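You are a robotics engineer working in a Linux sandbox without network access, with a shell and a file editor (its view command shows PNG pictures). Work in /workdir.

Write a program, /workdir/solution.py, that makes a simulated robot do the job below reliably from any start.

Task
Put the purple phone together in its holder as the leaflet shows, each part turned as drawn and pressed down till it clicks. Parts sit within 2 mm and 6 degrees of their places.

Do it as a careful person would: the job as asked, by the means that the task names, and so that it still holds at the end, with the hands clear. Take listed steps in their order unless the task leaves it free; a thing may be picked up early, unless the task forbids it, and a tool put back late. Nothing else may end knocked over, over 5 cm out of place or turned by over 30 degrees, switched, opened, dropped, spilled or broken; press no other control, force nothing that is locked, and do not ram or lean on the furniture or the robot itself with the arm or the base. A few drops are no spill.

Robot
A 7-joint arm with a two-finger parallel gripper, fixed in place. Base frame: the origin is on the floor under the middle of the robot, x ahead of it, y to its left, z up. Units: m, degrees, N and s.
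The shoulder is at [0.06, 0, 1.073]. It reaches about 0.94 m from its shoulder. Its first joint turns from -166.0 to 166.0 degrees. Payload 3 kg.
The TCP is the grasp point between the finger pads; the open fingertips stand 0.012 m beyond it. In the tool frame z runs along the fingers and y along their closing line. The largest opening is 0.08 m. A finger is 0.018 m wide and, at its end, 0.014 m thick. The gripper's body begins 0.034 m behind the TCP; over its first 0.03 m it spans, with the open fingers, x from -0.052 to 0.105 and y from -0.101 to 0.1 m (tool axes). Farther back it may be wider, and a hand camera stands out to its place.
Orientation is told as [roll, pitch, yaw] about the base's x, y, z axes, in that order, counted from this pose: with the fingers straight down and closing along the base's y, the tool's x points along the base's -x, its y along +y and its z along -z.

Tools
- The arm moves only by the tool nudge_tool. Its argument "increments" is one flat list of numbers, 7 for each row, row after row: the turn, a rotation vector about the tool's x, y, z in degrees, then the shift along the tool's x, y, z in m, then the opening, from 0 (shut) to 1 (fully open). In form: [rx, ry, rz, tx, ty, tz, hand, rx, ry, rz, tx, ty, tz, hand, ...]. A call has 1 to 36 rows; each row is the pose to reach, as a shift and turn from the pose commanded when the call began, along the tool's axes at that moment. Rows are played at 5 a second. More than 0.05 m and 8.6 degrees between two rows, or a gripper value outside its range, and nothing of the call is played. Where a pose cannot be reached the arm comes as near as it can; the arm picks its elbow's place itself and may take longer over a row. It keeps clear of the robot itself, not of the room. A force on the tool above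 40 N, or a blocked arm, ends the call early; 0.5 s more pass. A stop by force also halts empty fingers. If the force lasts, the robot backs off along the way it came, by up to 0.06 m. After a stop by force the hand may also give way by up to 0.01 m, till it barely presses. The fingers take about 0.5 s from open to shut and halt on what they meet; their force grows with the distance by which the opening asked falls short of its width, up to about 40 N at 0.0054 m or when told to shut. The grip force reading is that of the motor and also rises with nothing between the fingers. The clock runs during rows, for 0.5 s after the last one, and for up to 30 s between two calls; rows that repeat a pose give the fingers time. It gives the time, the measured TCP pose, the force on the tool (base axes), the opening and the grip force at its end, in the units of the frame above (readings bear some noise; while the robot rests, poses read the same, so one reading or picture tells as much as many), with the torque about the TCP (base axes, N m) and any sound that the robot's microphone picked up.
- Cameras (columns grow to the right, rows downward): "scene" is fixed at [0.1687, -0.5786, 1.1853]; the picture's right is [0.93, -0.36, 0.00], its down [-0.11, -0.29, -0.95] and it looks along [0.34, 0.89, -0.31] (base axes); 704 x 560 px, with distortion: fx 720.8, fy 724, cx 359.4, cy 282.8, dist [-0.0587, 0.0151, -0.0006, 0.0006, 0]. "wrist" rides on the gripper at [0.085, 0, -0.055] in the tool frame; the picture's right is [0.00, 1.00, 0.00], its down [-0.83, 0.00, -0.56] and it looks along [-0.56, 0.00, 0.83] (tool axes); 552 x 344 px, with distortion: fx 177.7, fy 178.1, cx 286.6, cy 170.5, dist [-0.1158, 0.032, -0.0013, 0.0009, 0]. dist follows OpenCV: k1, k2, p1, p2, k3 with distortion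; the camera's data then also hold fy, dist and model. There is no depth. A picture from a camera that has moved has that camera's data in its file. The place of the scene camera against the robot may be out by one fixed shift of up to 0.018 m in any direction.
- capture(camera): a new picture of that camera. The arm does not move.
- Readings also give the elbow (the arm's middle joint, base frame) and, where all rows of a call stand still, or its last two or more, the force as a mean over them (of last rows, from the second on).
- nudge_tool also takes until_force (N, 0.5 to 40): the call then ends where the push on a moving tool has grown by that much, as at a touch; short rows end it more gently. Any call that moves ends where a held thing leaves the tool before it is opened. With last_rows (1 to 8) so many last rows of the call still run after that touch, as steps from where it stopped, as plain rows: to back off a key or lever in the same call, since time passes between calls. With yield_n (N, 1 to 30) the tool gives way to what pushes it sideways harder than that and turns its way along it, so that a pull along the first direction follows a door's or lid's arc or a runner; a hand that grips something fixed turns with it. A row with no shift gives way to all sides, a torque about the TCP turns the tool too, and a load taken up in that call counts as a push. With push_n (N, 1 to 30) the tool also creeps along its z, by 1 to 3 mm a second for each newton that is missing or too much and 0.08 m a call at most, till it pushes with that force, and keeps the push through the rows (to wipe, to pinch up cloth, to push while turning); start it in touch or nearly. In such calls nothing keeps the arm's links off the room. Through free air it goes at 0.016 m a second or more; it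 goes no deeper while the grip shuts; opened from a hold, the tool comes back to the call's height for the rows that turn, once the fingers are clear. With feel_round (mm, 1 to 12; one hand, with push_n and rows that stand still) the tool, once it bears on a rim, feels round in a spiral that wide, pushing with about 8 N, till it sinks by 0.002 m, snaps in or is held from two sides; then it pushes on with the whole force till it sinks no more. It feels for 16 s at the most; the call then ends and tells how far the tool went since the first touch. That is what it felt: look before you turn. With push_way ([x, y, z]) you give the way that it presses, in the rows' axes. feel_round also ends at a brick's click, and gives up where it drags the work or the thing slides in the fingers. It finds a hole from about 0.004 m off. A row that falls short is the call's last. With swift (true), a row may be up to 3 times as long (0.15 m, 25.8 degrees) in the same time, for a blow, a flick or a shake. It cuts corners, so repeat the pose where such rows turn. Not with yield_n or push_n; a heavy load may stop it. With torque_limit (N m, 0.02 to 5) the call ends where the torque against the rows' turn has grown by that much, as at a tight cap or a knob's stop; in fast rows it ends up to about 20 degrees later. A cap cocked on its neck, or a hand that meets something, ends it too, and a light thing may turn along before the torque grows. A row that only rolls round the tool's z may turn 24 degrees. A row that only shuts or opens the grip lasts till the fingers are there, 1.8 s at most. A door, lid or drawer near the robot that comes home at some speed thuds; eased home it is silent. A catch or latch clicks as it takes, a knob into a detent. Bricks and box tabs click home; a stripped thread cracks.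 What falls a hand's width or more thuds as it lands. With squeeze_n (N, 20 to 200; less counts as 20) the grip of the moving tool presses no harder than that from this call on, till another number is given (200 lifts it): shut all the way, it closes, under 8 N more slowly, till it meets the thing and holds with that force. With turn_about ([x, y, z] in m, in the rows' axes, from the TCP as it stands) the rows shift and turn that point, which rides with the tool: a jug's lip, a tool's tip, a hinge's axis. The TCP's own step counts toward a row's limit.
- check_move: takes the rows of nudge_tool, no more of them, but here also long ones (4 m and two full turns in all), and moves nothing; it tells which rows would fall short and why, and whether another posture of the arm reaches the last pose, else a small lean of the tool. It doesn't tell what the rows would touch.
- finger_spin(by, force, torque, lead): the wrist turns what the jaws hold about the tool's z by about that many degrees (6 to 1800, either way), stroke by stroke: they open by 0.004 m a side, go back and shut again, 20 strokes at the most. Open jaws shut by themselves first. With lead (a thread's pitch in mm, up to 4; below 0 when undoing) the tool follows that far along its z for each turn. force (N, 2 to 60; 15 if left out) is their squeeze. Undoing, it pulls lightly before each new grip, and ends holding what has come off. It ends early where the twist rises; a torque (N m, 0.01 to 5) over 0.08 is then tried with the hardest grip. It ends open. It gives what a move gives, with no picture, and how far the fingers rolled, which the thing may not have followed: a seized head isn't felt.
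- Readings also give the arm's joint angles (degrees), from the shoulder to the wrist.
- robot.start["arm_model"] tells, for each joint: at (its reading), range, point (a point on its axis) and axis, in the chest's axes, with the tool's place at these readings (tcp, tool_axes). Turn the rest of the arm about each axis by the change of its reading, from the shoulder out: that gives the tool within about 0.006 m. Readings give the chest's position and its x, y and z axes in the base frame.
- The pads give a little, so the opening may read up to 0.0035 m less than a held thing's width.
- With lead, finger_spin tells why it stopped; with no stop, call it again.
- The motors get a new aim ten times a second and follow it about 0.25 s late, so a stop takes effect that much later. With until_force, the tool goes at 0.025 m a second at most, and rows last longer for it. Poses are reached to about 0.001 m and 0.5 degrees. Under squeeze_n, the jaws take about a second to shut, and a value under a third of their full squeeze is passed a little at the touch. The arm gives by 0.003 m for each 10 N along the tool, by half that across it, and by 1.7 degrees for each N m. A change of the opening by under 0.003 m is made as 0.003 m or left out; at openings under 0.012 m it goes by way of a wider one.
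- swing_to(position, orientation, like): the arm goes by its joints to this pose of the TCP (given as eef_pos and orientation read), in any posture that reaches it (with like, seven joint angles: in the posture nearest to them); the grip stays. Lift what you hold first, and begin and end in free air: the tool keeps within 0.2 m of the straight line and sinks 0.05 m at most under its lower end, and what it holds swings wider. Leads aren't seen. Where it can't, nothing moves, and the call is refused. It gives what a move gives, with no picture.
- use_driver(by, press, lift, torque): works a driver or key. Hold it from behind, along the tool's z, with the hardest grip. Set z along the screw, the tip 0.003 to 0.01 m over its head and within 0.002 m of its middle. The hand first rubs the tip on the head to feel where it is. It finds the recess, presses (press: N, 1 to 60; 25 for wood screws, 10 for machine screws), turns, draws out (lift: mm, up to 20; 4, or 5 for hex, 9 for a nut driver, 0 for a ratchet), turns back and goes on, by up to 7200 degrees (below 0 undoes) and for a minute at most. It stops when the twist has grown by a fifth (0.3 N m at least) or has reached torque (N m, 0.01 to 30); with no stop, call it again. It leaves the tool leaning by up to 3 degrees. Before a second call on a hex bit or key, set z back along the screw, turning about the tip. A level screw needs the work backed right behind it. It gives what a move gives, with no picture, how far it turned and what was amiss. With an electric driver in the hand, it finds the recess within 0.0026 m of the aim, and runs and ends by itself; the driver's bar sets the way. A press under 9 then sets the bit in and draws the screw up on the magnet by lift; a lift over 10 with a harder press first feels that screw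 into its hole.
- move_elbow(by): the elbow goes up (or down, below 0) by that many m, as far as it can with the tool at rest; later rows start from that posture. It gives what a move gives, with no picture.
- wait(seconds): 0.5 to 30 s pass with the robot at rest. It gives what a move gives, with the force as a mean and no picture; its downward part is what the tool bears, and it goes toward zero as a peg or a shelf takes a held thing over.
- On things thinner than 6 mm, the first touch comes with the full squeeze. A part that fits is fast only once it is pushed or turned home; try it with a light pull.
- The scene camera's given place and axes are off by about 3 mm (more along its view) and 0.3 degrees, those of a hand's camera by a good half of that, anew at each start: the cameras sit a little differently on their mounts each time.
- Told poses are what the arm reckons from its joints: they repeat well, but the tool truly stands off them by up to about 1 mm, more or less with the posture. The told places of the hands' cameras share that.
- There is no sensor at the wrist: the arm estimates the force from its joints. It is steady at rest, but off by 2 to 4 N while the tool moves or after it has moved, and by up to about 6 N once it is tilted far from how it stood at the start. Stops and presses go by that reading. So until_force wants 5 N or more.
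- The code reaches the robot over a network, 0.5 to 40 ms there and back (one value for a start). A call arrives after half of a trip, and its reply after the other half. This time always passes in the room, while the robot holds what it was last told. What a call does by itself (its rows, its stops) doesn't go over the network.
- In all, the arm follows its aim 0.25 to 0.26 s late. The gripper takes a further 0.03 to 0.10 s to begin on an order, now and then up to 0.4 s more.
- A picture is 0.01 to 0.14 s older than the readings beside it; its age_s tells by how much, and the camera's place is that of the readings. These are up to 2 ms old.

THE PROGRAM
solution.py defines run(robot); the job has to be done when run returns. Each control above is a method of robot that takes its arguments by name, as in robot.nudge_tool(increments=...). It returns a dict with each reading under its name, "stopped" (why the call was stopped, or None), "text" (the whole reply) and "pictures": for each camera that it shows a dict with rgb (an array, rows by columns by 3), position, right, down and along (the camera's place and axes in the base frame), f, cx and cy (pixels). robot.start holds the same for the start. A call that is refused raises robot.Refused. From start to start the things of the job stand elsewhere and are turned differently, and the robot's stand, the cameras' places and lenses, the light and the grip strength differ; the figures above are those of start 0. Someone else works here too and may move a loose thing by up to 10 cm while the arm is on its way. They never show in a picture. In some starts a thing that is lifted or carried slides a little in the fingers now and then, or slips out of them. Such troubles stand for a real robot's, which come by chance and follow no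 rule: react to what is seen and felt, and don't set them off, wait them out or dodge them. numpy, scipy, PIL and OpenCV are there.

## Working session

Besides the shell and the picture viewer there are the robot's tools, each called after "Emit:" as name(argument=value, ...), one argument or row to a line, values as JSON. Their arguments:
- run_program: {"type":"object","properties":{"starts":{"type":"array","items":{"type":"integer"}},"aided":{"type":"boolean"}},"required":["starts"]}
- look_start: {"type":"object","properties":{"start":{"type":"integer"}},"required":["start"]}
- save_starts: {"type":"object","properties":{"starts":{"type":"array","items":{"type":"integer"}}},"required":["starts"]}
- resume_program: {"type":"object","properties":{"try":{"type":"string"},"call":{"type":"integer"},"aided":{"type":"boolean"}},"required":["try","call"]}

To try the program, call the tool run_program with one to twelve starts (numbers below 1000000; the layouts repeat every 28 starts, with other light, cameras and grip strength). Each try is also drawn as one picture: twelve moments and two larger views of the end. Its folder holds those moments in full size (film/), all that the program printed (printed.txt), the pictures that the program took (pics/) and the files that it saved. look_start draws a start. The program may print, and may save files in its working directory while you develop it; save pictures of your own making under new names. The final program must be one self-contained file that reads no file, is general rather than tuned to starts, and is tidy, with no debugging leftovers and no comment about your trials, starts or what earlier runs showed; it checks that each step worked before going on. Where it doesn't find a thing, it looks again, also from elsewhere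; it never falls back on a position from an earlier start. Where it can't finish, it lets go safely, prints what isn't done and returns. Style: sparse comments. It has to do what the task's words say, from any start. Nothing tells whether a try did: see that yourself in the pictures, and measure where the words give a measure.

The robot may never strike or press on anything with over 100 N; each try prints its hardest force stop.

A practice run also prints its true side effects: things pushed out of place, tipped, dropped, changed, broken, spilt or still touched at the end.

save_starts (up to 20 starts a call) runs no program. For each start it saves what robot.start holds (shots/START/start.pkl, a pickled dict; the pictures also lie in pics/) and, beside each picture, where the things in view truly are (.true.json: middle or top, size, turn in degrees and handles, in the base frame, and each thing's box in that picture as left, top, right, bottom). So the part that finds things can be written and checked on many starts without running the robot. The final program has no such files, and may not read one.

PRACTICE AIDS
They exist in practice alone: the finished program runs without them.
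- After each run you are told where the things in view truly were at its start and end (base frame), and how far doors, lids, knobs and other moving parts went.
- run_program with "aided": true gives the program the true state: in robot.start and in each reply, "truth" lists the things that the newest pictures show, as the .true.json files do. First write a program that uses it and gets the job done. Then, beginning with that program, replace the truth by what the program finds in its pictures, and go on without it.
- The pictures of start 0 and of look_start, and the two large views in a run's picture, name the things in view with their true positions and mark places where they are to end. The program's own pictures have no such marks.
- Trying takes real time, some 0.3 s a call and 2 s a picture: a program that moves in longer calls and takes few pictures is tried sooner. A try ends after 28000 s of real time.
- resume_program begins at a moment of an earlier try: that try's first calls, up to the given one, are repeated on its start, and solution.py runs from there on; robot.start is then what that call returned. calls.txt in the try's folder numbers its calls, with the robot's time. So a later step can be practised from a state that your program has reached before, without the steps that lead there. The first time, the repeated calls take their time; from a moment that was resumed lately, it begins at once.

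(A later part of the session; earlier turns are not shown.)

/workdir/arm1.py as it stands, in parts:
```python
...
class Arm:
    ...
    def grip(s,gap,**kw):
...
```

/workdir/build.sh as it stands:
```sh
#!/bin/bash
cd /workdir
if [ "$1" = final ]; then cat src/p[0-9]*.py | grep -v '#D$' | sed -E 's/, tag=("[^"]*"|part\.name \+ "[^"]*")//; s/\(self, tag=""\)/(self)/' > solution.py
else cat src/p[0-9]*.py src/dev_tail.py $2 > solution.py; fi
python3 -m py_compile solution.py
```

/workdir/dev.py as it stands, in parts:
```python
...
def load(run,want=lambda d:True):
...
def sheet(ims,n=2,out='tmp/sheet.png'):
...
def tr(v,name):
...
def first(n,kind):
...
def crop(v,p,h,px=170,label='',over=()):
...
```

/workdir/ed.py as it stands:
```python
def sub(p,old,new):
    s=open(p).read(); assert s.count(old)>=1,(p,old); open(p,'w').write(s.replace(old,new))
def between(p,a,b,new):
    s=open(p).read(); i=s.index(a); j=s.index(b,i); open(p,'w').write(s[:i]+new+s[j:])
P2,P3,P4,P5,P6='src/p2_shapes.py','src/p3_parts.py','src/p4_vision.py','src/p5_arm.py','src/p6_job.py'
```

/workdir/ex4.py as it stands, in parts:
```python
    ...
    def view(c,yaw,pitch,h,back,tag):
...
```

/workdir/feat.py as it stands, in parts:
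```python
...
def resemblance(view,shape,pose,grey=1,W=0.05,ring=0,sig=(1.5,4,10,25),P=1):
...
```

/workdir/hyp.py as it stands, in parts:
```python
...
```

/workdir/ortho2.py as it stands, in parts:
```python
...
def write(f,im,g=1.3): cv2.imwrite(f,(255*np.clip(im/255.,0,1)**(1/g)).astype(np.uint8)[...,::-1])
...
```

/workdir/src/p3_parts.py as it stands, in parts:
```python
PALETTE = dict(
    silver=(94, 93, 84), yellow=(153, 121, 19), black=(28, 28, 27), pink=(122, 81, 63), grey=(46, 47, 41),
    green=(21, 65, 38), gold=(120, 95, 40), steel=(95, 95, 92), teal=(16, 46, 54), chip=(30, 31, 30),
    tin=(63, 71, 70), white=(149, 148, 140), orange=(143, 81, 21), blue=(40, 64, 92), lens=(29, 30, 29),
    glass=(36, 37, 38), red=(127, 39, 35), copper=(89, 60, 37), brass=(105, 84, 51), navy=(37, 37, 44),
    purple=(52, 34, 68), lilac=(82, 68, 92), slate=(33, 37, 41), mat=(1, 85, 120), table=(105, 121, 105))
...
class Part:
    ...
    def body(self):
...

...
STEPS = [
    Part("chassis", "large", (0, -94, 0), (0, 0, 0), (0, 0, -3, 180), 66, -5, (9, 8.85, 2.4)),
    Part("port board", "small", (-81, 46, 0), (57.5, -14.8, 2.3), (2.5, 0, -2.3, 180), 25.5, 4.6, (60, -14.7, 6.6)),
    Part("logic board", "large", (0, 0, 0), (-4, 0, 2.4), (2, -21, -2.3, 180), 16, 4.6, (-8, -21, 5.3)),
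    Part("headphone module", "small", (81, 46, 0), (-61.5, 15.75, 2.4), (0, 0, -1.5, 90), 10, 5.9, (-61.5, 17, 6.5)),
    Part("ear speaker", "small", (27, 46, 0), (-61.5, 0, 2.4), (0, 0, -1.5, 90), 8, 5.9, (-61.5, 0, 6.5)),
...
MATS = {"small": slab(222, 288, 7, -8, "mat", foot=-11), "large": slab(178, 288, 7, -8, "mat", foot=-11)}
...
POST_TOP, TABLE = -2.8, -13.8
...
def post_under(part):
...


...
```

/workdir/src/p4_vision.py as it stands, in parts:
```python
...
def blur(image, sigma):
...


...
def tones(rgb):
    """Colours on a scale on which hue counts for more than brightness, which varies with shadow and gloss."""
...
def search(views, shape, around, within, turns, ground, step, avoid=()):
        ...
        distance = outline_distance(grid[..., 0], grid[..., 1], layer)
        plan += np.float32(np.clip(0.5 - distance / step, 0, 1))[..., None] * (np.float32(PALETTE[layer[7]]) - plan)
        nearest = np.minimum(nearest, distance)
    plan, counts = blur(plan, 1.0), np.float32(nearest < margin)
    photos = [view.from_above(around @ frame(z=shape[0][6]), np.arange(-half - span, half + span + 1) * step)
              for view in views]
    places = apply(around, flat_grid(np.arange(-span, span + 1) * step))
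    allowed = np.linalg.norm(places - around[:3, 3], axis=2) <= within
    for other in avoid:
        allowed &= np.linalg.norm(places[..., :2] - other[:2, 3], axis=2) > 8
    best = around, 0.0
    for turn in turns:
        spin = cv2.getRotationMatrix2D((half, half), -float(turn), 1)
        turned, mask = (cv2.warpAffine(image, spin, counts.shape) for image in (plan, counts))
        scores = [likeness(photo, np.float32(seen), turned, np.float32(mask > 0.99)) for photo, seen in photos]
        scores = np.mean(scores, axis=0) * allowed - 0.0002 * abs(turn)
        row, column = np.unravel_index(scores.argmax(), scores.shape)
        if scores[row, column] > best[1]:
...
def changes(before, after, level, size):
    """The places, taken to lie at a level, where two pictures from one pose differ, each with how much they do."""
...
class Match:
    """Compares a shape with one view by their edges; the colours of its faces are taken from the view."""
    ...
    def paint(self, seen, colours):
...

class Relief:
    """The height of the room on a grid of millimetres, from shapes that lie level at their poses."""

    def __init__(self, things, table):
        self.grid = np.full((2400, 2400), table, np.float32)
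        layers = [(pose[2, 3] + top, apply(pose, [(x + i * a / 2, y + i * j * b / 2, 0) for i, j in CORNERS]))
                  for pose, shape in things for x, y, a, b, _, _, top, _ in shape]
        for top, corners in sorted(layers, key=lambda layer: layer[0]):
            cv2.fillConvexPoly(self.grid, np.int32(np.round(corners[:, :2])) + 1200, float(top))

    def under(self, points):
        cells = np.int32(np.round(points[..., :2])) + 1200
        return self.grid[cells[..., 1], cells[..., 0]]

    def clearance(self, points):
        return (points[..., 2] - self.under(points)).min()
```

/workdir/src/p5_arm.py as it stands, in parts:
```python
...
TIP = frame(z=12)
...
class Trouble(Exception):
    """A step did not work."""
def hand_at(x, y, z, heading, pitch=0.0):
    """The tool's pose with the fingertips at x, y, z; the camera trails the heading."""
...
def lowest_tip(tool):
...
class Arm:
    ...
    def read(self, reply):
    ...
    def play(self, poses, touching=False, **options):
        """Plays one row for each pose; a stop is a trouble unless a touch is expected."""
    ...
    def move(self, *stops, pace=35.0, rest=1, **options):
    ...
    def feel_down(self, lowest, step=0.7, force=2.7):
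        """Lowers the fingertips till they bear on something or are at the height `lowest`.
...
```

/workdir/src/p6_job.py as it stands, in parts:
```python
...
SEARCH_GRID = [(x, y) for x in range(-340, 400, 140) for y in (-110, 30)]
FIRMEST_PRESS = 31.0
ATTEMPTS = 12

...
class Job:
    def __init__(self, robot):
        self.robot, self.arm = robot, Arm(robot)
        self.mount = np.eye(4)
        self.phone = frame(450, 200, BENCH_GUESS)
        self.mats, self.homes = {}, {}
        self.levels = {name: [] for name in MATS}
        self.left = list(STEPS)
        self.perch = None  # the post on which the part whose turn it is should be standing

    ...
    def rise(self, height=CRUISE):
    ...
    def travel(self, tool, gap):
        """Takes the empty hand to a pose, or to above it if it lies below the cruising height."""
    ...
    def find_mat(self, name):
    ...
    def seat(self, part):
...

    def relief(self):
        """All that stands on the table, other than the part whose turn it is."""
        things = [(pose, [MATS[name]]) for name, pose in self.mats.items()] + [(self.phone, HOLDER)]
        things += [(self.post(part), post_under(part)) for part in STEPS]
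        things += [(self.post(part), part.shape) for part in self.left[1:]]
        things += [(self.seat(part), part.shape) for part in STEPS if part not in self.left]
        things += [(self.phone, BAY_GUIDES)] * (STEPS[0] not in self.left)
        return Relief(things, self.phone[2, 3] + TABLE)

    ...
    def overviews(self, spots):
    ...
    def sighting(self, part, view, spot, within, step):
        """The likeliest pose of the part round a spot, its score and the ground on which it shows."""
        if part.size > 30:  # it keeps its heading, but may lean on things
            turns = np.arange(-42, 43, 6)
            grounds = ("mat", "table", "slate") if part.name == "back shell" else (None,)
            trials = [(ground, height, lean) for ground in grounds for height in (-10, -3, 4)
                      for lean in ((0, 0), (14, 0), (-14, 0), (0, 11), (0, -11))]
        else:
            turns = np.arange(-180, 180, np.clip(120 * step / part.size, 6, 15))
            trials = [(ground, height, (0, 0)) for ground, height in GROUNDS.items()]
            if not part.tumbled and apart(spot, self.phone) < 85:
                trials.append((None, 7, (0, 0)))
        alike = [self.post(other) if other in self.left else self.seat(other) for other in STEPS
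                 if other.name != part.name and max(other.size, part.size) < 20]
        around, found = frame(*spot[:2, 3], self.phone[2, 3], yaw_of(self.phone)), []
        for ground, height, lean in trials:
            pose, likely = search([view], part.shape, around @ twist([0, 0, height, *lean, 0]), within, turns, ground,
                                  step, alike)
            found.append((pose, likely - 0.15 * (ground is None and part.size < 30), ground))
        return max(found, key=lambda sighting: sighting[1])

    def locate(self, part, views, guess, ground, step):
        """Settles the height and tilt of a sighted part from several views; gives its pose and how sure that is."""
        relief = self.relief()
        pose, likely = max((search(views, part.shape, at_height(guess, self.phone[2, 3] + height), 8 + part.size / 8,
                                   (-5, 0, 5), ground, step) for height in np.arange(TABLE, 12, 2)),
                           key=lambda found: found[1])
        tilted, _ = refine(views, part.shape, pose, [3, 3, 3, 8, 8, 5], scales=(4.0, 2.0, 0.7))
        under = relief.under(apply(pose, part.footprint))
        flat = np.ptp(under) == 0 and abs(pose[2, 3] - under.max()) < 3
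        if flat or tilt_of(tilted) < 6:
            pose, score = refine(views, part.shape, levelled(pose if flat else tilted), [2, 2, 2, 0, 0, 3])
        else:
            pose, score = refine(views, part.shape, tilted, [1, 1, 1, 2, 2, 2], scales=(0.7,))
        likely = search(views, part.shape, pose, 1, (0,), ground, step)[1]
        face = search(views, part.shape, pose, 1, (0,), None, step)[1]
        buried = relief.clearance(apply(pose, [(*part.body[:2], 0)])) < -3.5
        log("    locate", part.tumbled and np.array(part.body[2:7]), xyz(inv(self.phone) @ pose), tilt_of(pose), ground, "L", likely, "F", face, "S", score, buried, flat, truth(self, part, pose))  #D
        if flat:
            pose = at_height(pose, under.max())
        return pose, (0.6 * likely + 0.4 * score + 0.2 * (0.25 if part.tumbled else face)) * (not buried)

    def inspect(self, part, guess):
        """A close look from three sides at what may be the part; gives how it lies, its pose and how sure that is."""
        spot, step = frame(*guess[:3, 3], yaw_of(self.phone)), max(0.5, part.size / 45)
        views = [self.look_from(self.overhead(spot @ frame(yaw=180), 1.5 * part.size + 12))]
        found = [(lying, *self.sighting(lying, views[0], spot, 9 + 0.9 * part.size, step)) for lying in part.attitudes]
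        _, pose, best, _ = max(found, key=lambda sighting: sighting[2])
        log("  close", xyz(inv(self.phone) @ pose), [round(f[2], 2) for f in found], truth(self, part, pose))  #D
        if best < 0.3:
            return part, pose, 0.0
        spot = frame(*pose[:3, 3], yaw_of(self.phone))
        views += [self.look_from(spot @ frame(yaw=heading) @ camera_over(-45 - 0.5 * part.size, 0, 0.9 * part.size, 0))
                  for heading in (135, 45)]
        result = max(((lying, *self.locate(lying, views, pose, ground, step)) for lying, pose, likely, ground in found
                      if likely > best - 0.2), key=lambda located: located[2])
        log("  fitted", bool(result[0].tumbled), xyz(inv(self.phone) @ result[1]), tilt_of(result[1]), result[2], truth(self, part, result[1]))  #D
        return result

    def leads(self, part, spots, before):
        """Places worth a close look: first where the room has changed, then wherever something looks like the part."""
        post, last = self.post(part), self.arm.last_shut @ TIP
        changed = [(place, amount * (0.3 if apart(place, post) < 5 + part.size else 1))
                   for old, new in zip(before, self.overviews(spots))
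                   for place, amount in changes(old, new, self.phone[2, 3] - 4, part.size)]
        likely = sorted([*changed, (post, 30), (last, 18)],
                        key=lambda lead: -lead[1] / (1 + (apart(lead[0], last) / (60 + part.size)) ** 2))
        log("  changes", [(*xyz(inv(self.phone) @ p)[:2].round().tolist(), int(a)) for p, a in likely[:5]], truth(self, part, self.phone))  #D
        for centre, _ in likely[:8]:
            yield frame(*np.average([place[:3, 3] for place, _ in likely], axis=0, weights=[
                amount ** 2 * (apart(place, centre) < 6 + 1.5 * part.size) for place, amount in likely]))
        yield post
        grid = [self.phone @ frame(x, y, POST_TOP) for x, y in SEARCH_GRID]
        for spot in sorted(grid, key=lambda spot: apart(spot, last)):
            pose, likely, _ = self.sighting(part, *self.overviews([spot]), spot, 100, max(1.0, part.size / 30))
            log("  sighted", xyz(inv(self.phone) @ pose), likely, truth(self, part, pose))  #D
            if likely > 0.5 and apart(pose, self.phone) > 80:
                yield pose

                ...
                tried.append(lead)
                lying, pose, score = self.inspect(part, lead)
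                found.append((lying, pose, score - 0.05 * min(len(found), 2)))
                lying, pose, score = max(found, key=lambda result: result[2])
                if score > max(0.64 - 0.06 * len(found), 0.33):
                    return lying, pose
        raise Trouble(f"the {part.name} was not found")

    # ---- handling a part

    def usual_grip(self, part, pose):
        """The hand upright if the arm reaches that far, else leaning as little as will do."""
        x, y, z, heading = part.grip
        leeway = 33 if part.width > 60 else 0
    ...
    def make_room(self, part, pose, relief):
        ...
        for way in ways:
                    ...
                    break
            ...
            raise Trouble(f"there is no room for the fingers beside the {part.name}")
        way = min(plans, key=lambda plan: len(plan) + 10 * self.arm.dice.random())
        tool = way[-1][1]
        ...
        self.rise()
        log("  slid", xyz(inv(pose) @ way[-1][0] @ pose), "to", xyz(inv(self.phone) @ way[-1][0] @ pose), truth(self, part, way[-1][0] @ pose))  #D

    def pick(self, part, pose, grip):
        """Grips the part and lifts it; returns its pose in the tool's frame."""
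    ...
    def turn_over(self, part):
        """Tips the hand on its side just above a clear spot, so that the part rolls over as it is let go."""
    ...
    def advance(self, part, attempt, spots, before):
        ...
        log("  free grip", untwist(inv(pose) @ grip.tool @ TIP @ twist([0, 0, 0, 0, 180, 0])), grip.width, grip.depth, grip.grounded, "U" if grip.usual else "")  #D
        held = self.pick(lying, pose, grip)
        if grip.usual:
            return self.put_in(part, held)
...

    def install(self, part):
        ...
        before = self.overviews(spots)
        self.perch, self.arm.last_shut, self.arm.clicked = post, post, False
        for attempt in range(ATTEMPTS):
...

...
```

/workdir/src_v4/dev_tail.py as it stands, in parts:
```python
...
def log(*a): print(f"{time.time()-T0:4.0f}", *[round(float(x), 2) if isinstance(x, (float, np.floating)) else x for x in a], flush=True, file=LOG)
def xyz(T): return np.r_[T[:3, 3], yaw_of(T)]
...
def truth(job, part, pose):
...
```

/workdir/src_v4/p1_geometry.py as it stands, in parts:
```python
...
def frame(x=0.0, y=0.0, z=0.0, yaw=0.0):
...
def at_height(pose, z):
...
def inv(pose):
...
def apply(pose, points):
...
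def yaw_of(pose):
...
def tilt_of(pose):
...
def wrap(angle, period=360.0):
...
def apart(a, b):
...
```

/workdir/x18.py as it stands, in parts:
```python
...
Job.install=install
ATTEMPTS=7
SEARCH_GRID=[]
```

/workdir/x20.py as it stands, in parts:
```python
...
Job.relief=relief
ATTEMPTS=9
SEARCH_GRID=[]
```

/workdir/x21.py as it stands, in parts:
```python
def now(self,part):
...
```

```bash
cd /workdir; python3 - <<'E'
from ed import *
sub(P4,"class Relief:",'''def resemblance(view, shape, pose):
    """How much nearer the picture is to the shape in its known colours than to the ground round it."""
    seen = inv(view.pose) @ pose
    match = Match(view, shape, seen, 0.7)
    if not match.usable:
        return 0.0
    faces = match.paint(seen, np.eye(len(match.names), dtype=np.float32))
    cover, photo = faces.sum(2, keepdims=True), view.rgb[match.area]
    inside, bare = (cover * match.clear)[..., 0] > 0.05, np.float32(cover < 0.01) * match.clear
    if inside.sum() < 10:
        return 0.0
    spread, weight = (sum(blur(image, sigma) / sigma ** 3 for sigma in (1.5, 4, 10, 25))[inside]
                      for image in (photo * bare, bare))
    ground, faces, cover, photo = spread / (weight + 1e-12), faces[inside], cover[inside], photo[inside]
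    colours = np.array([PALETTE[name.split()[0]] for name in match.names], float)
    sides = np.array([name.endswith(" side") for name in match.names])
    lights = np.dstack([faces * ~sides @ colours, faces * sides @ colours, cover * np.full(3, 30)])  # top, side, gloss
    terms, behind = lights.reshape(-1, 3), (1 - cover) * ground
    prior = np.diag(0.05 * (terms ** 2).sum(0) + 1)
    gains = np.linalg.solve(terms.T @ terms + prior, terms.T @ (photo - behind).ravel() + prior @ [1, 0.8, 0])
    drawn = np.maximum(behind + lights @ gains.clip([0.45, 0.3, -0.2], [1.9, 1.5, 1.5]), 0)
    with_shape, without = (2 + np.sqrt(3 * np.mean((tones(image) - tones(photo)) ** 2)) for image in (drawn, ground))
    return max(1 - with_shape / without, -0.3)


class Relief:''')
sub(P4,"allowed &= np.linalg.norm(places[..., :2] - other[:2, 3], axis=2) > 8","allowed &= np.linalg.norm(places[..., :2] - other[:2, 3], axis=2) > radius")
sub(P4,"for other in avoid:","for other, radius in avoid:")
sub(P6,"""        alike = [self.post(other) if other in self.left else self.seat(other) for other in STEPS
""","""        alike = [(self.post(other) if other in self.left else self.seat(other), max(8, 0.8 * other.size))
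                 for other in STEPS
""")
sub(P6,"""                 for other in STEPS
                 if other.name""","""                 for other in STEPS if other.name""")
sub(P6,"def relief(self):","def relief(self, posts=True):")
sub(P6,"post_under(part)) for part in STEPS]","post_under(part)) for part in STEPS if posts]")
sub(P6,"buried = relief.clearance(apply(pose, [(*part.body[:2], 0)])) < -3.5","""colours = min(resemblance(view, part.shape, pose) for view in views)
        buried = self.relief(posts=False).clearance(apply(pose, [(*part.body[:2], 0)])) < -3.5""")
sub(P6,'"S", score, buried, flat,','"S", score, buried, flat, "C", colours,')
sub(P6,"""        return pose, (0.6 * likely + 0.4 * score + 0.2 * (0.25 if part.tumbled else face)) * (not buried)""",
"""        face_up = 0 if part.tumbled else 0.2 * (min(face, 0.3) - 0.15)
        return pose, (0.3 * likely + 0.3 * score + 0.4 * colours + face_up) * (not buried)""")
sub(P6,"if likely > best - 0.2)","if likely > best - 0.3)")
between(P6,"    def leads(self","    # ---- handling a part",'''    def leads(self, part, changed):
        """Places worth a close look: first where the room has changed, then wherever something looks like the part."""
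        post, last = self.post(part), self.arm.last_shut @ TIP
        likely = sorted([*changed, (post, 30), (last, 18)],
                        key=lambda lead: -lead[1] / (1 + (apart(lead[0], last) / (60 + part.size)) ** 2))
        log("  changes", [(*xyz(inv(self.phone) @ p)[:2].round().tolist(), int(a)) for p, a in likely[:5]], truth(self, part, self.phone))  #D
        for centre, _ in likely[:8]:
            yield frame(*np.average([place[:3, 3] for place, _ in likely], axis=0, weights=[
                amount ** 2 * (apart(place, centre) < 6 + 1.5 * part.size) for place, amount in likely]))
        yield post
        grid = [self.phone @ frame(x, y, POST_TOP) for x, y in SEARCH_GRID]
        for spot in sorted(grid, key=lambda spot: apart(spot, last)):
            pose, likely, _ = self.sighting(part, *self.overviews([spot]), spot, 100, max(1.0, part.size / 30))
            log("  sighted", xyz(inv(self.phone) @ pose), likely, truth(self, part, pose))  #D
            if likely > 0.5 and apart(pose, self.phone) > 80:
                yield pose

    def hunt(self, part, spots, before):
        """Finds a part that is not on its post; gives how it lies and its pose."""
        for name in MATS:
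            self.find_mat(name)
        changed = [(place, amount * (0.3 if apart(place, self.post(part)) < 5 + part.size else 1))
                   for old, new in zip(before, self.overviews(spots))
                   for place, amount in changes(old, new, self.phone[2, 3] - 4, part.size)]
        best, tried = (0.0, None, None), []
        for lead in self.leads(part, changed):
            if all(apart(lead, other) > 8 + 0.6 * part.size for other in tried):
                tried.append(lead)
                lying, pose, score = self.inspect(part, lead)
                novelty = max((amount for place, amount in changed if apart(place, pose) < 6 + part.size), default=0)
                score += (score > 0) * min(novelty / 140, 0.25)
                score -= 0.12 * sum(apart(pose, miss) < 5 for miss in self.misses)
                log("  weighed", score, novelty)  #D
                best = max(best, (score, lying, pose), key=lambda found: found[0])
                if best[0] > max(0.7 - 0.05 * len(tried), 0.5):
                    break
        if best[0] < 0.25:
            raise Trouble(f"the {part.name} was not found")
        return best[1:]

''')
sub(P6,"        self.perch = None  # the post","        self.misses = []   # where the fingers have failed to get hold of the part whose turn it is\n        self.perch = None  # the post")
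sub(P6,"        self.perch = None  # the post on which the part whose turn it is should be standing","        self.perch = None  # the post on which that part should be standing")
sub(P6,"""        held = self.pick(lying, pose, grip)
        if grip.usual:""","""        self.misses.append(pose)
        held = self.pick(lying, pose, grip)
        self.misses.pop()
        if grip.usual:""")
sub(P6,"self.perch, self.arm.last_shut, self.arm.clicked = post, post, False","self.perch, self.misses, self.arm.last_shut, self.arm.clicked = post, [], post, False")
E
cat x21.py; grep -h "TRIAL\|PUSH\|push" runs/047*/log.txt | cut -c1-170 | head -30
```

```text
def now(self,part):
    t=[t for t in TRUTH["now"] if t["name"].endswith(part.name)][0]
    return frame(*np.array(t["centre"])*1000,t["yaw"]),t["tilt"]
def exp(self):
    arm=self.arm; P={p.name:p for p in STEPS}
    self.find_holder(); self.touch_pad(); self.calibrate()
    for name in MATS: self.find_mat(name)
    M=self.mats["small"]
    for n,spot in (("micro sim",M@frame(0,-30,-8)),("memory card",self.phone@frame(0,-100,TABLE))):
        part=P[n]; pose=self.find_on_post(part,self.post(part)); held=self.pick(part,pose,Grip(self.usual_grip(part,pose),part.width))
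        self.put_down(part,held,spot@frame(z=3,yaw=15)); self.look_from(self.overhead(spot@frame(yaw=180),20),0)
        k=0
        for rep in range(3):
          for mode,pre,pace in (("top",0.6,3),("top",1.2,6),("edge",0.4,3),("edge",1.0,6),("edge",0.4,8),("edgepush",1.5,5)):
            p,tilt=now(self,part); rel=inv(spot)@p; sgn=-1 if rel[0,3]>0 else 1
            start=spot@frame(rel[0,3]-(0 if mode=="top" else sgn*22),rel[1,3],0.7 if mode=="top" else 0)@hand_at(0,0,0,180)
            self.travel(start,0); arm.move(frame(z=3)@start,pace=5); arm.feel_down(lowest_tip(start)-3,step=.5); z=lowest_tip(arm.pose)
            a=frame(z=z-pre*(mode!="edgepush")-lowest_tip(start))@start; d=40+(0 if mode=="top" else 5.5); b=spot@frame(sgn*d)@inv(spot)@a
            arm.play([a]*2,touching=True); f0=arm.push
            arm.move(b,pace=pace,touching=True,**(dict(push_n=pre) if mode=="edgepush" else {})); st=bool(arm.stopped); f1=arm.push; dz=lowest_tip(arm.pose)-z
            self.rise(); self.look_from(self.overhead(spot@frame(yaw=180),20),0); q,t2=now(self,part); m=inv(spot)@q
            log("TRIAL",n[:3],mode,pre,pace,"moved %.0f %.0f yaw %.0f>%.0f t%d"%(sgn*(m[0,3]-rel[0,3]),m[1,3]-rel[1,3],wrap(yaw_of(rel),90),wrap(yaw_of(m),90),t2),"F %.0f %.0f dz %.1f"%(f0,f1,dz),"STOP"*st)
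    self.find_mat("small"); log("TRIAL mat",xyz(inv(M)@self.mats["small"]))
Job.run=exp
  71 TRIAL mic top 0.6 3 moved 12 1 yaw 16>12 t0 F 3 -1 dz -0.6 
  79 TRIAL mic top 1.2 6 moved 9 1 yaw 12>12 t0 F 3 1 dz -0.8 
  87 TRIAL mic edge 0.4 3 moved 9 -1 yaw 12>4 t0 F 4 3 dz 0.9 STOP
  96 TRIAL mic edge 1.0 6 moved 47 17 yaw 4>7 t0 F 4 1 dz 0.3 STOP
 105 TRIAL mic edge 0.4 8 moved 27 -1 yaw 7>-7 t0 F 1 3 dz 0.6 
```

```bash
cd /workdir; python3 - <<'E'
s=open('x21.py').read()
i=s.index("          for mode,pre,pace"); j=s.index("            self.rise(); self.look_from")
s=s[:i]+'''          for mode,pre,pace in (("hover",0.3,3),("hover",0.5,3),("top",0.6,20),("hover",0.4,8),("hover",0.7,3)):
            p,tilt=now(self,part); rel=inv(spot)@p; sgn=-1 if rel[0,3]>0 else 1
            start=spot@frame(rel[0,3]-(0 if mode=="top" else sgn*22),rel[1,3],0.7 if mode=="top" else 0)@hand_at(0,0,0,180)
            self.travel(start,0); arm.move(frame(z=3)@start,pace=5); arm.feel_down(lowest_tip(start)-3,step=.5,force=1.8); z=lowest_tip(arm.pose)
            a=frame(z=z+(pre if mode=="hover" else -pre)-lowest_tip(start))@start; d=40+(0 if mode=="top" else 5.5); tr=[]; st=False
            arm.play([a]*2,touching=True); f0=arm.push
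            for share in ((1,) if mode=="top" else (.25,.5,.75,1)):
                arm.move(spot@frame(sgn*d*share)@inv(spot)@a,pace=pace,touching=True); tr.append("%.1f"%(lowest_tip(arm.pose)-z)); st|=bool(arm.stopped)
                if st: break
            f1=arm.push; dz=" ".join(tr)
'''+s[j:].replace("dz %.1f","dz %s")
open('x21.py','w').write(s)
E
./build.sh dev x21.py
```

```text
(no output)
```

Emit:
run_program(
  starts=[57,62],
  aided=true,
)

```text
start 57: the program crashed; ended at 419 s after 334 calls; force stops 0; side effects: none; picture: runs/051_start57/film.png
truly, at the start (base frame, m): phone chassis middle [0.473, 0.526, 0.755], turned -95.0 degrees; logic board middle [0.567, 0.517, 0.753], turned -95.0 degrees; port board middle [0.652, 0.13, 0.753], turned -86.0 degrees; selfie camera middle [0.656, 0.076, 0.753], turned -86.0 degrees; ear speaker middle [0.66, 0.022, 0.753], turned -86.0 degrees; headphone module middle [0.665, -0.032, 0.753], turned -86.0 degrees; speaker block middle [0.602, 0.126, 0.754], turned -86.0 degrees; coin motor middle [0.606, 0.072, 0.753], turned -86.0 degrees; wide camera middle [0.611, 0.018, 0.753], turned -86.0 degrees; zoom camera middle [0.615, -0.036, 0.753], turned -86.0 degrees; square shield middle [0.55, 0.122, 0.752], turned -86.0 degrees; long shield middle [0.555, 0.068, 0.752], turned -86.0 degrees; micro sim middle [0.559, 0.014, 0.751], turned -86.0 degrees; memory card middle [0.563, -0.04, 0.751], turned -86.0 degrees; link board middle [0.498, 0.118, 0.752], turned -86.0 degrees; pouch battery middle [0.716, 0.108, 0.753], turned -86.0 degrees
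truly, at the end (base frame, m): phone chassis middle [0.473, 0.526, 0.755], turned -95.0 degrees; logic board middle [0.567, 0.517, 0.753], turned -95.0 degrees; port board middle [0.652, 0.121, 0.754], turned -83.0 degrees; selfie camera middle [0.659, 0.067, 0.754], turned -83.0 degrees; ear speaker middle [0.665, 0.013, 0.754], turned -83.0 degrees; headphone module middle [0.671, -0.04, 0.754], turned -83.0 degrees; speaker block middle [0.603, 0.115, 0.754], turned -83.0 degrees; coin motor middle [0.609, 0.061, 0.754], turned -83.0 degrees; wide camera middle [0.615, 0.008, 0.754], turned -83.0 degrees; zoom camera middle [0.622, -0.046, 0.754], turned -83.0 degrees; square shield middle [0.552, 0.108, 0.753], turned -83.0 degrees; long shield middle [0.557, 0.055, 0.753], turned -83.0 degrees; memory card middle [0.57, -0.052, 0.752], turned -83.0 degrees; link board middle [0.501, 0.102, 0.753], turned -83.0 degrees; pouch battery middle [0.717, 0.101, 0.753], turned -83.0 degrees; charging coil middle [0.73, -0.006, 0.752], turned -83.0 degrees
CRASH

start 62: the program crashed; ended at 401 s after 327 calls; force stops 0; side effects: none; picture: runs/051_start62/film.png
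truly, at the start (base frame, m): phone chassis middle [0.021, 0.676, 0.755], turned -45.0 degrees; logic board middle [0.087, 0.742, 0.753], turned -45.0 degrees; port board middle [0.379, 0.506, 0.753], turned -45.0 degrees; selfie camera middle [0.417, 0.468, 0.753], turned -45.0 degrees; ear speaker middle [0.456, 0.43, 0.753], turned -45.0 degrees; headphone module middle [0.494, 0.392, 0.753], turned -45.0 degrees; speaker block middle [0.344, 0.471, 0.754], turned -45.0 degrees; coin motor middle [0.382, 0.433, 0.753], turned -45.0 degrees; wide camera middle [0.42, 0.395, 0.753], turned -45.0 degrees; zoom camera middle [0.459, 0.357, 0.753], turned -45.0 degrees; square shield middle [0.307, 0.434, 0.752], turned -45.0 degrees; long shield middle [0.345, 0.396, 0.752], turned -45.0 degrees; micro sim middle [0.384, 0.358, 0.751], turned -45.0 degrees; memory card middle [0.422, 0.32, 0.751], turned -45.0 degrees; link board middle [0.27, 0.397, 0.752], turned -45.0 degrees; pouch battery middle [0.442, 0.531, 0.753], turned -45.0 degrees
truly, at the end (base frame, m): phone chassis middle [0.021, 0.676, 0.755], turned -45.0 degrees; logic board middle [0.087, 0.742, 0.753], turned -45.0 degrees; port board middle [0.359, 0.536, 0.754], turned -43.0 degrees; selfie camera middle [0.399, 0.5, 0.754], turned -44.0 degrees; ear speaker middle [0.439, 0.463, 0.754], turned -43.0 degrees; headphone module middle [0.478, 0.426, 0.754], turned -43.0 degrees; coin motor middle [0.365, 0.463, 0.754], turned -44.0 degrees; wide camera middle [0.405, 0.426, 0.754], turned -43.0 degrees; zoom camera middle [0.444, 0.389, 0.754], turned -43.0 degrees; square shield middle [0.289, 0.462, 0.753], turned -43.0 degrees; long shield middle [0.329, 0.426, 0.753], turned -43.0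 degrees; memory card middle [0.408, 0.352, 0.752], turned -43.0 degrees; link board middle [0.254, 0.425, 0.753], turned -43.0 degrees; pouch battery middle [0.421, 0.563, 0.753], turned -43.0 degrees; charging coil middle [0.501, 0.49, 0.752], turned -43.0 degrees; antenna cover middle [0.294, 0.388, 0.755], turned 47.0 degrees
CRASH
```

```bash
cd /workdir; grep -h "TRIAL\|CRASH" runs/051*/log.txt | cut -c12-120
```

```text
mic hover 0.3 3 moved 37 3 yaw 15>-3 t0 F 2 4 dz 0.1 0.7 0.8 0.8 
mic hover 0.5 3 moved 0 0 yaw -3>-3 t0 F 3 0 dz 0.4 0.4 0.3 0.2 
mic top 0.6 20 moved 38 -1 yaw -3>5 t0 F 5 3 dz 0.1 
mic hover 0.4 8 moved 3 0 yaw 5>4 t0 F 1 1 dz 0.1 0.3 0.2 0.4 
mic hover 0.7 3 moved 0 0 yaw 4>4 t0 F 1 0 dz 0.8 0.6 0.8 0.5 
mic hover 0.3 3 moved 0 0 yaw 4>5 t0 F 2 2 dz 0.4 0.3 0.3 0.3 
mic hover 0.5 3 moved 0 0 yaw 5>5 t0 F 1 1 dz 0.8 0.6 0.9 0.5 
mic top 0.6 20 moved 37 1 yaw 5>13 t0 F 5 3 dz 0.1 
mic hover 0.4 8 moved 2 0 yaw 13>13 t0 F 3 1 dz 0.3 0.5 0.4 0.6 
mic hover 0.7 3 moved -0 0 yaw 13>13 t0 F 1 1 dz 0.6 0.5 0.3 0.4 
mic hover 0.3 3 moved -0 0 yaw 13>13 t0 F 1 -0 dz 0.3 0.3 0.1 0.3 
mic hover 0.5 3 moved 1 0 yaw 13>13 t0 F 2 1 dz 0.2 0.3 0.4 0.5 
mic top 0.6 20 moved 37 -0 yaw 13>4 t0 F 4 3 dz 0.0 
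mic hover 0.4 8 moved 1 -0 yaw 4>4 t0 F 2 1 dz 0.2 0.2 0.3 0.2 
mic hover 0.7 3 moved 0 0 yaw 4>4 t0 F 1 1 dz 1.1 0.6 0.7 0.7 
H Traceback (most recent call last):
mic hover 0.3 3 moved 36 -4 yaw 15>11 t0 F -0 2 dz 0.4 1.1 0.9 1.1 
mic hover 0.5 3 moved 44 3 yaw 11>9 t0 F 15 11 dz 0.2 0.2 0.2 -0.1 
mic top 0.6 20 moved 6 -0 yaw 9>10 t0 F 1 2 dz 0.0 
mic hover 0.4 8 moved 0 0 yaw 10>10 t0 F 2 -1 dz 0.1 0.3 0.4 0.5 
mic hover 0.7 3 moved 0 0 yaw 10>10 t0 F -1 -1 dz 0.9 0.6 0.9 0.7 
mic hover 0.3 3 moved 1 -0 yaw 10>10 t0 F 1 -1 dz 0.2 0.1 0.0 0.0 
mic hover 0.5 3 moved 0 0 yaw 10>10 t0 F 0 2 dz 0.9 0.9 0.7 0.7 
mic top 0.6 20 moved 30 -1 yaw 10>16 t0 F 2 2 dz -0.1 
mic hover 0.4 8 moved 42 3 yaw 16>10 t0 F 14 13 dz 0.2 0.2 0.1 0.2 
mic hover 0.7 3 moved 0 0 yaw 10>10 t0 F -1 1 dz 0.7 0.8 0.6 0.8 
mic hover 0.3 3 moved 0 0 yaw 10>10 t0 F 1 1 dz 0.4 0.3 -0.0 0.5 
mic hover 0.5 3 moved 1 -0 yaw 10>10 t0 F 1 -0 dz 0.3 0.4 0.2 0.1 
mic top 0.6 20 moved 36 1 yaw 10>18 t0 F 3 3 dz 0.1 
mic hover 0.4 8 moved 42 2 yaw 18>8 t0 F 15 12 dz 0.0 0.0 0.0 -0.1 
mic hover 0.7 3 moved 0 0 yaw 8>8 t0 F -0 -1 dz 0.9 0.9 1.0 0.7 
H Traceback (most recent call last):
```

```bash
cd /workdir; cat > t5.py <<'E'
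from dev import *
ims=[]
for r in ('051_start57','051_start62'):
    for v in load(r,first(6,'exp')):
        T=tr(v,'micro sim'); ims.append(crop(v,T[:3,3],60,px=200,label='%.0f'%T[2,3]))
sheet(ims,6)
E
python3 t5.py
```

```text
(no output)
```

View /workdir/tmp/sheet.png

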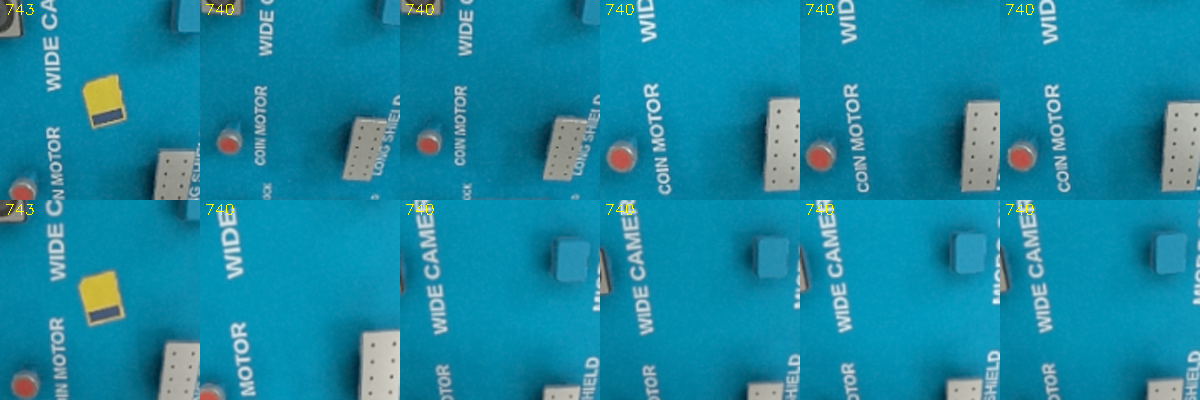

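```bash
cd /workdir
python3 - <<'E'
from ed import *
sub('x21.py','(("hover",0.3,3),("hover",0.5,3),("top",0.6,20),("hover",0.4,8),("hover",0.7,3))','(("top",0.6,10),("top",0.6,22),("top",0.3,45),("top",1.2,45),("top",0.6,1.2))')
sub('x21.py','wrap(yaw_of(m),90),t2)','wrap(yaw_of(m),90),t2),"z%.0f"%m[2,3]')
sub('x21.py','        k=0\n','        self.find_mat("small"); log("TRIAL mat",xyz(inv(M)@self.mats["small"]))\n')
E
./build.sh dev x21.py
```

```text
(no output)
```

Emit:
run_program(
  starts=[57,62],
  aided=true,
)

```text
start 57: the program crashed; ended at 408 s after 313 calls; force stops 2, the hardest at 40 N; side effects: none; picture: runs/052_start57/film.png
truly, at the start (base frame, m): phone chassis middle [0.473, 0.526, 0.755], turned -95.0 degrees; logic board middle [0.567, 0.517, 0.753], turned -95.0 degrees; port board middle [0.652, 0.13, 0.753], turned -86.0 degrees; selfie camera middle [0.656, 0.076, 0.753], turned -86.0 degrees; ear speaker middle [0.66, 0.022, 0.753], turned -86.0 degrees; headphone module middle [0.665, -0.032, 0.753], turned -86.0 degrees; speaker block middle [0.602, 0.126, 0.754], turned -86.0 degrees; coin motor middle [0.606, 0.072, 0.753], turned -86.0 degrees; wide camera middle [0.611, 0.018, 0.753], turned -86.0 degrees; zoom camera middle [0.615, -0.036, 0.753], turned -86.0 degrees; square shield middle [0.55, 0.122, 0.752], turned -86.0 degrees; long shield middle [0.555, 0.068, 0.752], turned -86.0 degrees; micro sim middle [0.559, 0.014, 0.751], turned -86.0 degrees; memory card middle [0.563, -0.04, 0.751], turned -86.0 degrees; link board middle [0.498, 0.118, 0.752], turned -86.0 degrees; pouch battery middle [0.716, 0.108, 0.753], turned -86.0 degrees
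truly, at the end (base frame, m): phone chassis middle [0.473, 0.526, 0.755], turned -95.0 degrees; logic board middle [0.567, 0.517, 0.753], turned -95.0 degrees; port board middle [0.649, 0.115, 0.753], turned -84.0 degrees; selfie camera middle [0.655, 0.061, 0.753], turned -84.0 degrees; ear speaker middle [0.661, 0.007, 0.753], turned -84.0 degrees; headphone module middle [0.667, -0.046, 0.753], turned -84.0 degrees; speaker block middle [0.599, 0.11, 0.754], turned -84.0 degrees; coin motor middle [0.605, 0.056, 0.753], turned -84.0 degrees; wide camera middle [0.611, 0.002, 0.753], turned -84.0 degrees; zoom camera middle [0.617, -0.052, 0.753], turned -84.0 degrees; square shield middle [0.548, 0.104, 0.752], turned -84.0 degrees; long shield middle [0.554, 0.05, 0.752], turned -84.0 degrees; micro sim middle [0.586, 0.057, 0.743], turned -89.0 degrees; memory card middle [0.565, -0.057, 0.751], turned -84.0 degrees; link board middle [0.496, 0.099, 0.752], turned -85.0 degrees; pouch battery middle [0.713, 0.095, 0.753], turned -84.0 degrees
CRASH

start 62: the program ran to its end; ended at 633 s after 508 calls; force stops 7, the hardest at 40 N; side effects: none; picture: runs/052_start62/film.png
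truly, at the start (base frame, m): phone chassis middle [0.021, 0.676, 0.755], turned -45.0 degrees; logic board middle [0.087, 0.742, 0.753], turned -45.0 degrees; port board middle [0.379, 0.506, 0.753], turned -45.0 degrees; selfie camera middle [0.417, 0.468, 0.753], turned -45.0 degrees; ear speaker middle [0.456, 0.43, 0.753], turned -45.0 degrees; headphone module middle [0.494, 0.392, 0.753], turned -45.0 degrees; speaker block middle [0.344, 0.471, 0.754], turned -45.0 degrees; coin motor middle [0.382, 0.433, 0.753], turned -45.0 degrees; wide camera middle [0.42, 0.395, 0.753], turned -45.0 degrees; zoom camera middle [0.459, 0.357, 0.753], turned -45.0 degrees; square shield middle [0.307, 0.434, 0.752], turned -45.0 degrees; long shield middle [0.345, 0.396, 0.752], turned -45.0 degrees; micro sim middle [0.384, 0.358, 0.751], turned -45.0 degrees; memory card middle [0.422, 0.32, 0.751], turned -45.0 degrees; link board middle [0.27, 0.397, 0.752], turned -45.0 degrees; pouch battery middle [0.442, 0.531, 0.753], turned -45.0 degrees
truly, at the end (base frame, m): phone chassis middle [0.021, 0.676, 0.755], turned -45.0 degrees; logic board middle [0.087, 0.742, 0.753], turned -45.0 degrees; port board middle [0.379, 0.506, 0.753], turned -45.0 degrees; selfie camera middle [0.417, 0.468, 0.753], turned -45.0 degrees; ear speaker middle [0.456, 0.43, 0.753], turned -45.0 degrees; headphone module middle [0.494, 0.392, 0.753], turned -45.0 degrees; speaker block middle [0.344, 0.47, 0.754], turned -45.0 degrees; coin motor middle [0.382, 0.432, 0.753], turned -46.0 degrees; wide camera middle [0.421, 0.395, 0.753], turned -44.0 degrees; zoom camera middle [0.459, 0.356, 0.753], turned -45.0 degrees; square shield middle [0.307, 0.433, 0.752], turned -45.0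 degrees; long shield middle [0.345, 0.395, 0.752], turned -45.0 degrees; micro sim middle [0.343, 0.424, 0.743], turned -43.0 degrees; memory card middle [0.168, 0.585, 0.74], turned -46.0 degrees; link board middle [0.27, 0.397, 0.752], turned -45.0 degrees; pouch battery middle [0.442, 0.531, 0.753], turned -45.0 degrees
```

```bash
cd /workdir; grep -h "TRIAL\|CRASH" runs/052*/log.txt | cut -c12-120 | sed 's/ yaw / /; s/moved //; s/ F .*dz//' | paste - - 
```

```text
mat [ 0.44 -0.88  0.   -0.09]	mic top 0.6 10 5 1 16>18 t0 z-0 -0.6 
mic top 0.6 22 5 -2 18>33 t0 z-0 -0.7 	mic top 0.3 45 -0 0 33>33 t0 z-0 0.1 
mic top 1.2 45 11 1 33>36 t0 z-0 -0.7 	mic top 0.6 1.2 8 1 36>33 t0 z-0 -0.6 
mic top 0.6 10 3 1 33>26 t0 z-0 -0.2 	mic top 0.6 22 3 0 26>26 t0 z-0 -0.6 
mic top 0.3 45 0 3 26>3 t0 z-0 0.4 STOP	mic top 1.2 45 6 1 3>5 t0 z-0 0.3 STOP
mic top 0.6 1.2 26 0 5>4 t0 z-0 0.1 	mic top 0.6 10 2 -0 4>5 t0 z-0 -0.8 
mic top 0.6 22 7 0 5>6 t0 z-0 -0.8 	mic top 0.3 45 0 0 6>6 t0 z-0 -0.6 
mic top 1.2 45 22 -2 6>-2 t0 z-0 -0.6 	mic top 0.6 1.2 23 2 -2>-3 t0 z-0 0.1 
H Traceback (most recent call last):	mat [-0.1   0.08  0.    0.03]
mic top 0.6 10 7 0 15>16 t0 z-1 -0.4 STOP	mic top 0.6 22 1 1 16>17 t0 z-1 -0.8 
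mic top 0.3 45 -0 0 17>17 t0 z-1 0.1 	mic top 1.2 45 57 -1 17>1 t92 z30 4.2 STOP
mic top 0.6 1.2 1 1 1>1 t91 z30 -0.1 	mic top 0.6 10 -1 -1 1>1 t92 z29 0.0 
mic top 0.6 22 1 1 1>1 t92 z29 0.2 	mic top 0.3 45 -1 -1 1>1 t91 z30 -0.0 
mic top 1.2 45 0 0 1>1 t91 z30 -0.0 STOP	mic top 0.6 1.2 0 0 1>1 t91 z29 -0.2 
mic top 0.6 10 1 1 1>1 t92 z28 -0.1 	mic top 0.6 22 -1 -1 1>1 t91 z30 0.2 
mic top 0.3 45 0 0 1>1 t91 z29 0.2 	mic top 1.2 45 0 0 1>1 t91 z28 -0.1 
mic top 0.6 1.2 0 0 1>0 t91 z29 -0.2 	mat [ 0.55 -0.54  0.   -0.01]
mem top 0.6 10 24 0 14>13 t0 z-1 -0.1 	mem top 0.6 22 16 -0 13>16 t0 z-1 -1.0 
mem top 0.3 45 1 1 16>16 t0 z-1 -0.5 	mem top 1.2 45 21 -0 16>15 t0 z-1 -1.0 
mem top 0.6 1.2 35 0 15>16 t0 z-1 -0.0 	mem top 0.6 10 19 1 16>15 t0 z-1 -0.7 STOP
mem top 0.6 22 9 4 15>1 t0 z-1 0.3 STOP	mem top 0.3 45 3 0 1>0 t0 z-1 -0.8 STOP
mem top 1.2 45 6 0 0>-1 t0 z-1 -1.0 	mem top 0.6 1.2 7 3 -1>1 t0 z-1 -1.5 
mem top 0.6 10 21 -1 1>0 t0 z-1 0.0 	mem top 0.6 22 5 -1 0>0 t0 z-1 0.1 STOP
mem top 0.3 45 -0 0 0>0 t0 z-1 0.2 	mem top 1.2 45 8 1 0>-1 t0 z-1 -1.0 
mem top 0.6 1.2 37 1 -1>-1 t0 z-1 -0.1 	mat [ 0.4  -0.46  0.   -0.02]
```

```bash
cd /workdir
python3 - <<'E'
from ed import *
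between(P6,"        way = min(plans, key","        log(\"  slid\"",'''        way = min(plans, key=lambda plan: len(plan) + 6 * self.arm.dice.random())[:18]
        arm, tool = self.arm, way[-1][1]
        self.travel(tool, 0)
        arm.move(frame(z=3 + part.size * np.sin(np.radians(tilt_of(pose)))) @ tool, pace=5, until_force=8)
        arm.feel_down(lowest_tip(tool) - 3, step=0.5, force=1.8)
        stops = [shift @ at_height(arm.aim, arm.pose[2, 3] - 0.7) for shift, _ in way]
        arm.move(stops[0], stops[min(5, len(way) - 1)], stops[-1], pace=1.2, touching=True)
        self.rise()
''')
sub(P6,"ATTEMPTS = 12","ATTEMPTS = 20")
sub('x18.py','ATTEMPTS=7','ATTEMPTS=9')
E
cat x20.py; sed -i 's/^ATTEMPTS=.*/ATTEMPTS=14/' x20.py
```

```text
ONLY=["chassis","logic board","square shield","memory card","micro sim","link board","pouch battery","charging coil"]
_place=Job.place; DROPPED={}; RNG=[]
def place(self,part,held):
    if not RNG: RNG.append(np.random.default_rng(int(self.mats["small"][0,3]*1000)))
    if DROPPED.get(part.name,0)<(2 if part.is_card else 1) and part.mat=="small" and "battery" not in part.name:
        DROPPED[part.name]=DROPPED.get(part.name,0)+1
        INJECT.update(drop=RNG[0].uniform(0.1,.6),width=self.arm.width)
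    _place(self,part,held)
Job.place=place
_install=Job.install
def install(self,part):
    if part.name not in ONLY: SKIPPED.append(part); return
    try: _install(self,part)
    except Trouble as e:
        log("  GIVEUP",e)
        if part.name in("chassis","logic board"): raise
Job.install=install
SKIPPED=[]; _relief=Job.relief
def relief(self):
    left=self.left; self.left=left+SKIPPED
    try: return _relief(self)
    finally: self.left=left
Job.relief=relief
ATTEMPTS=9
SEARCH_GRID=[]
```

```bash
cd /workdir; cat > x24.py <<'E'

DROPPED=set(); RNG=[]; FLIP=0.25; RATE=0.4
_place=Job.place
def place(self,part,held):
    if not RNG: RNG.append(np.random.default_rng(int(self.mats["small"][0,3]*1000)))
    if part.name not in DROPPED:
        DROPPED.add(part.name)
        if part.is_card or RNG[0].random()<RATE:
            if part.size<30 and not part.is_card and RNG[0].random()<FLIP: self.turn_over(part); raise Trouble("INJECTED flip")
            INJECT.update(drop=RNG[0].uniform(0,.9),width=self.arm.width)
    _place(self,part,held)
Job.place=place
_install=Job.install
def install(self,part):
    try: _install(self,part)
    except Trouble as e:
        log("  GIVEUP",e)
        if part.name in("chassis","logic board"): raise
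Job.install=install
ATTEMPTS=14
E
./build.sh dev x24.py
```

```text
(no output)
```

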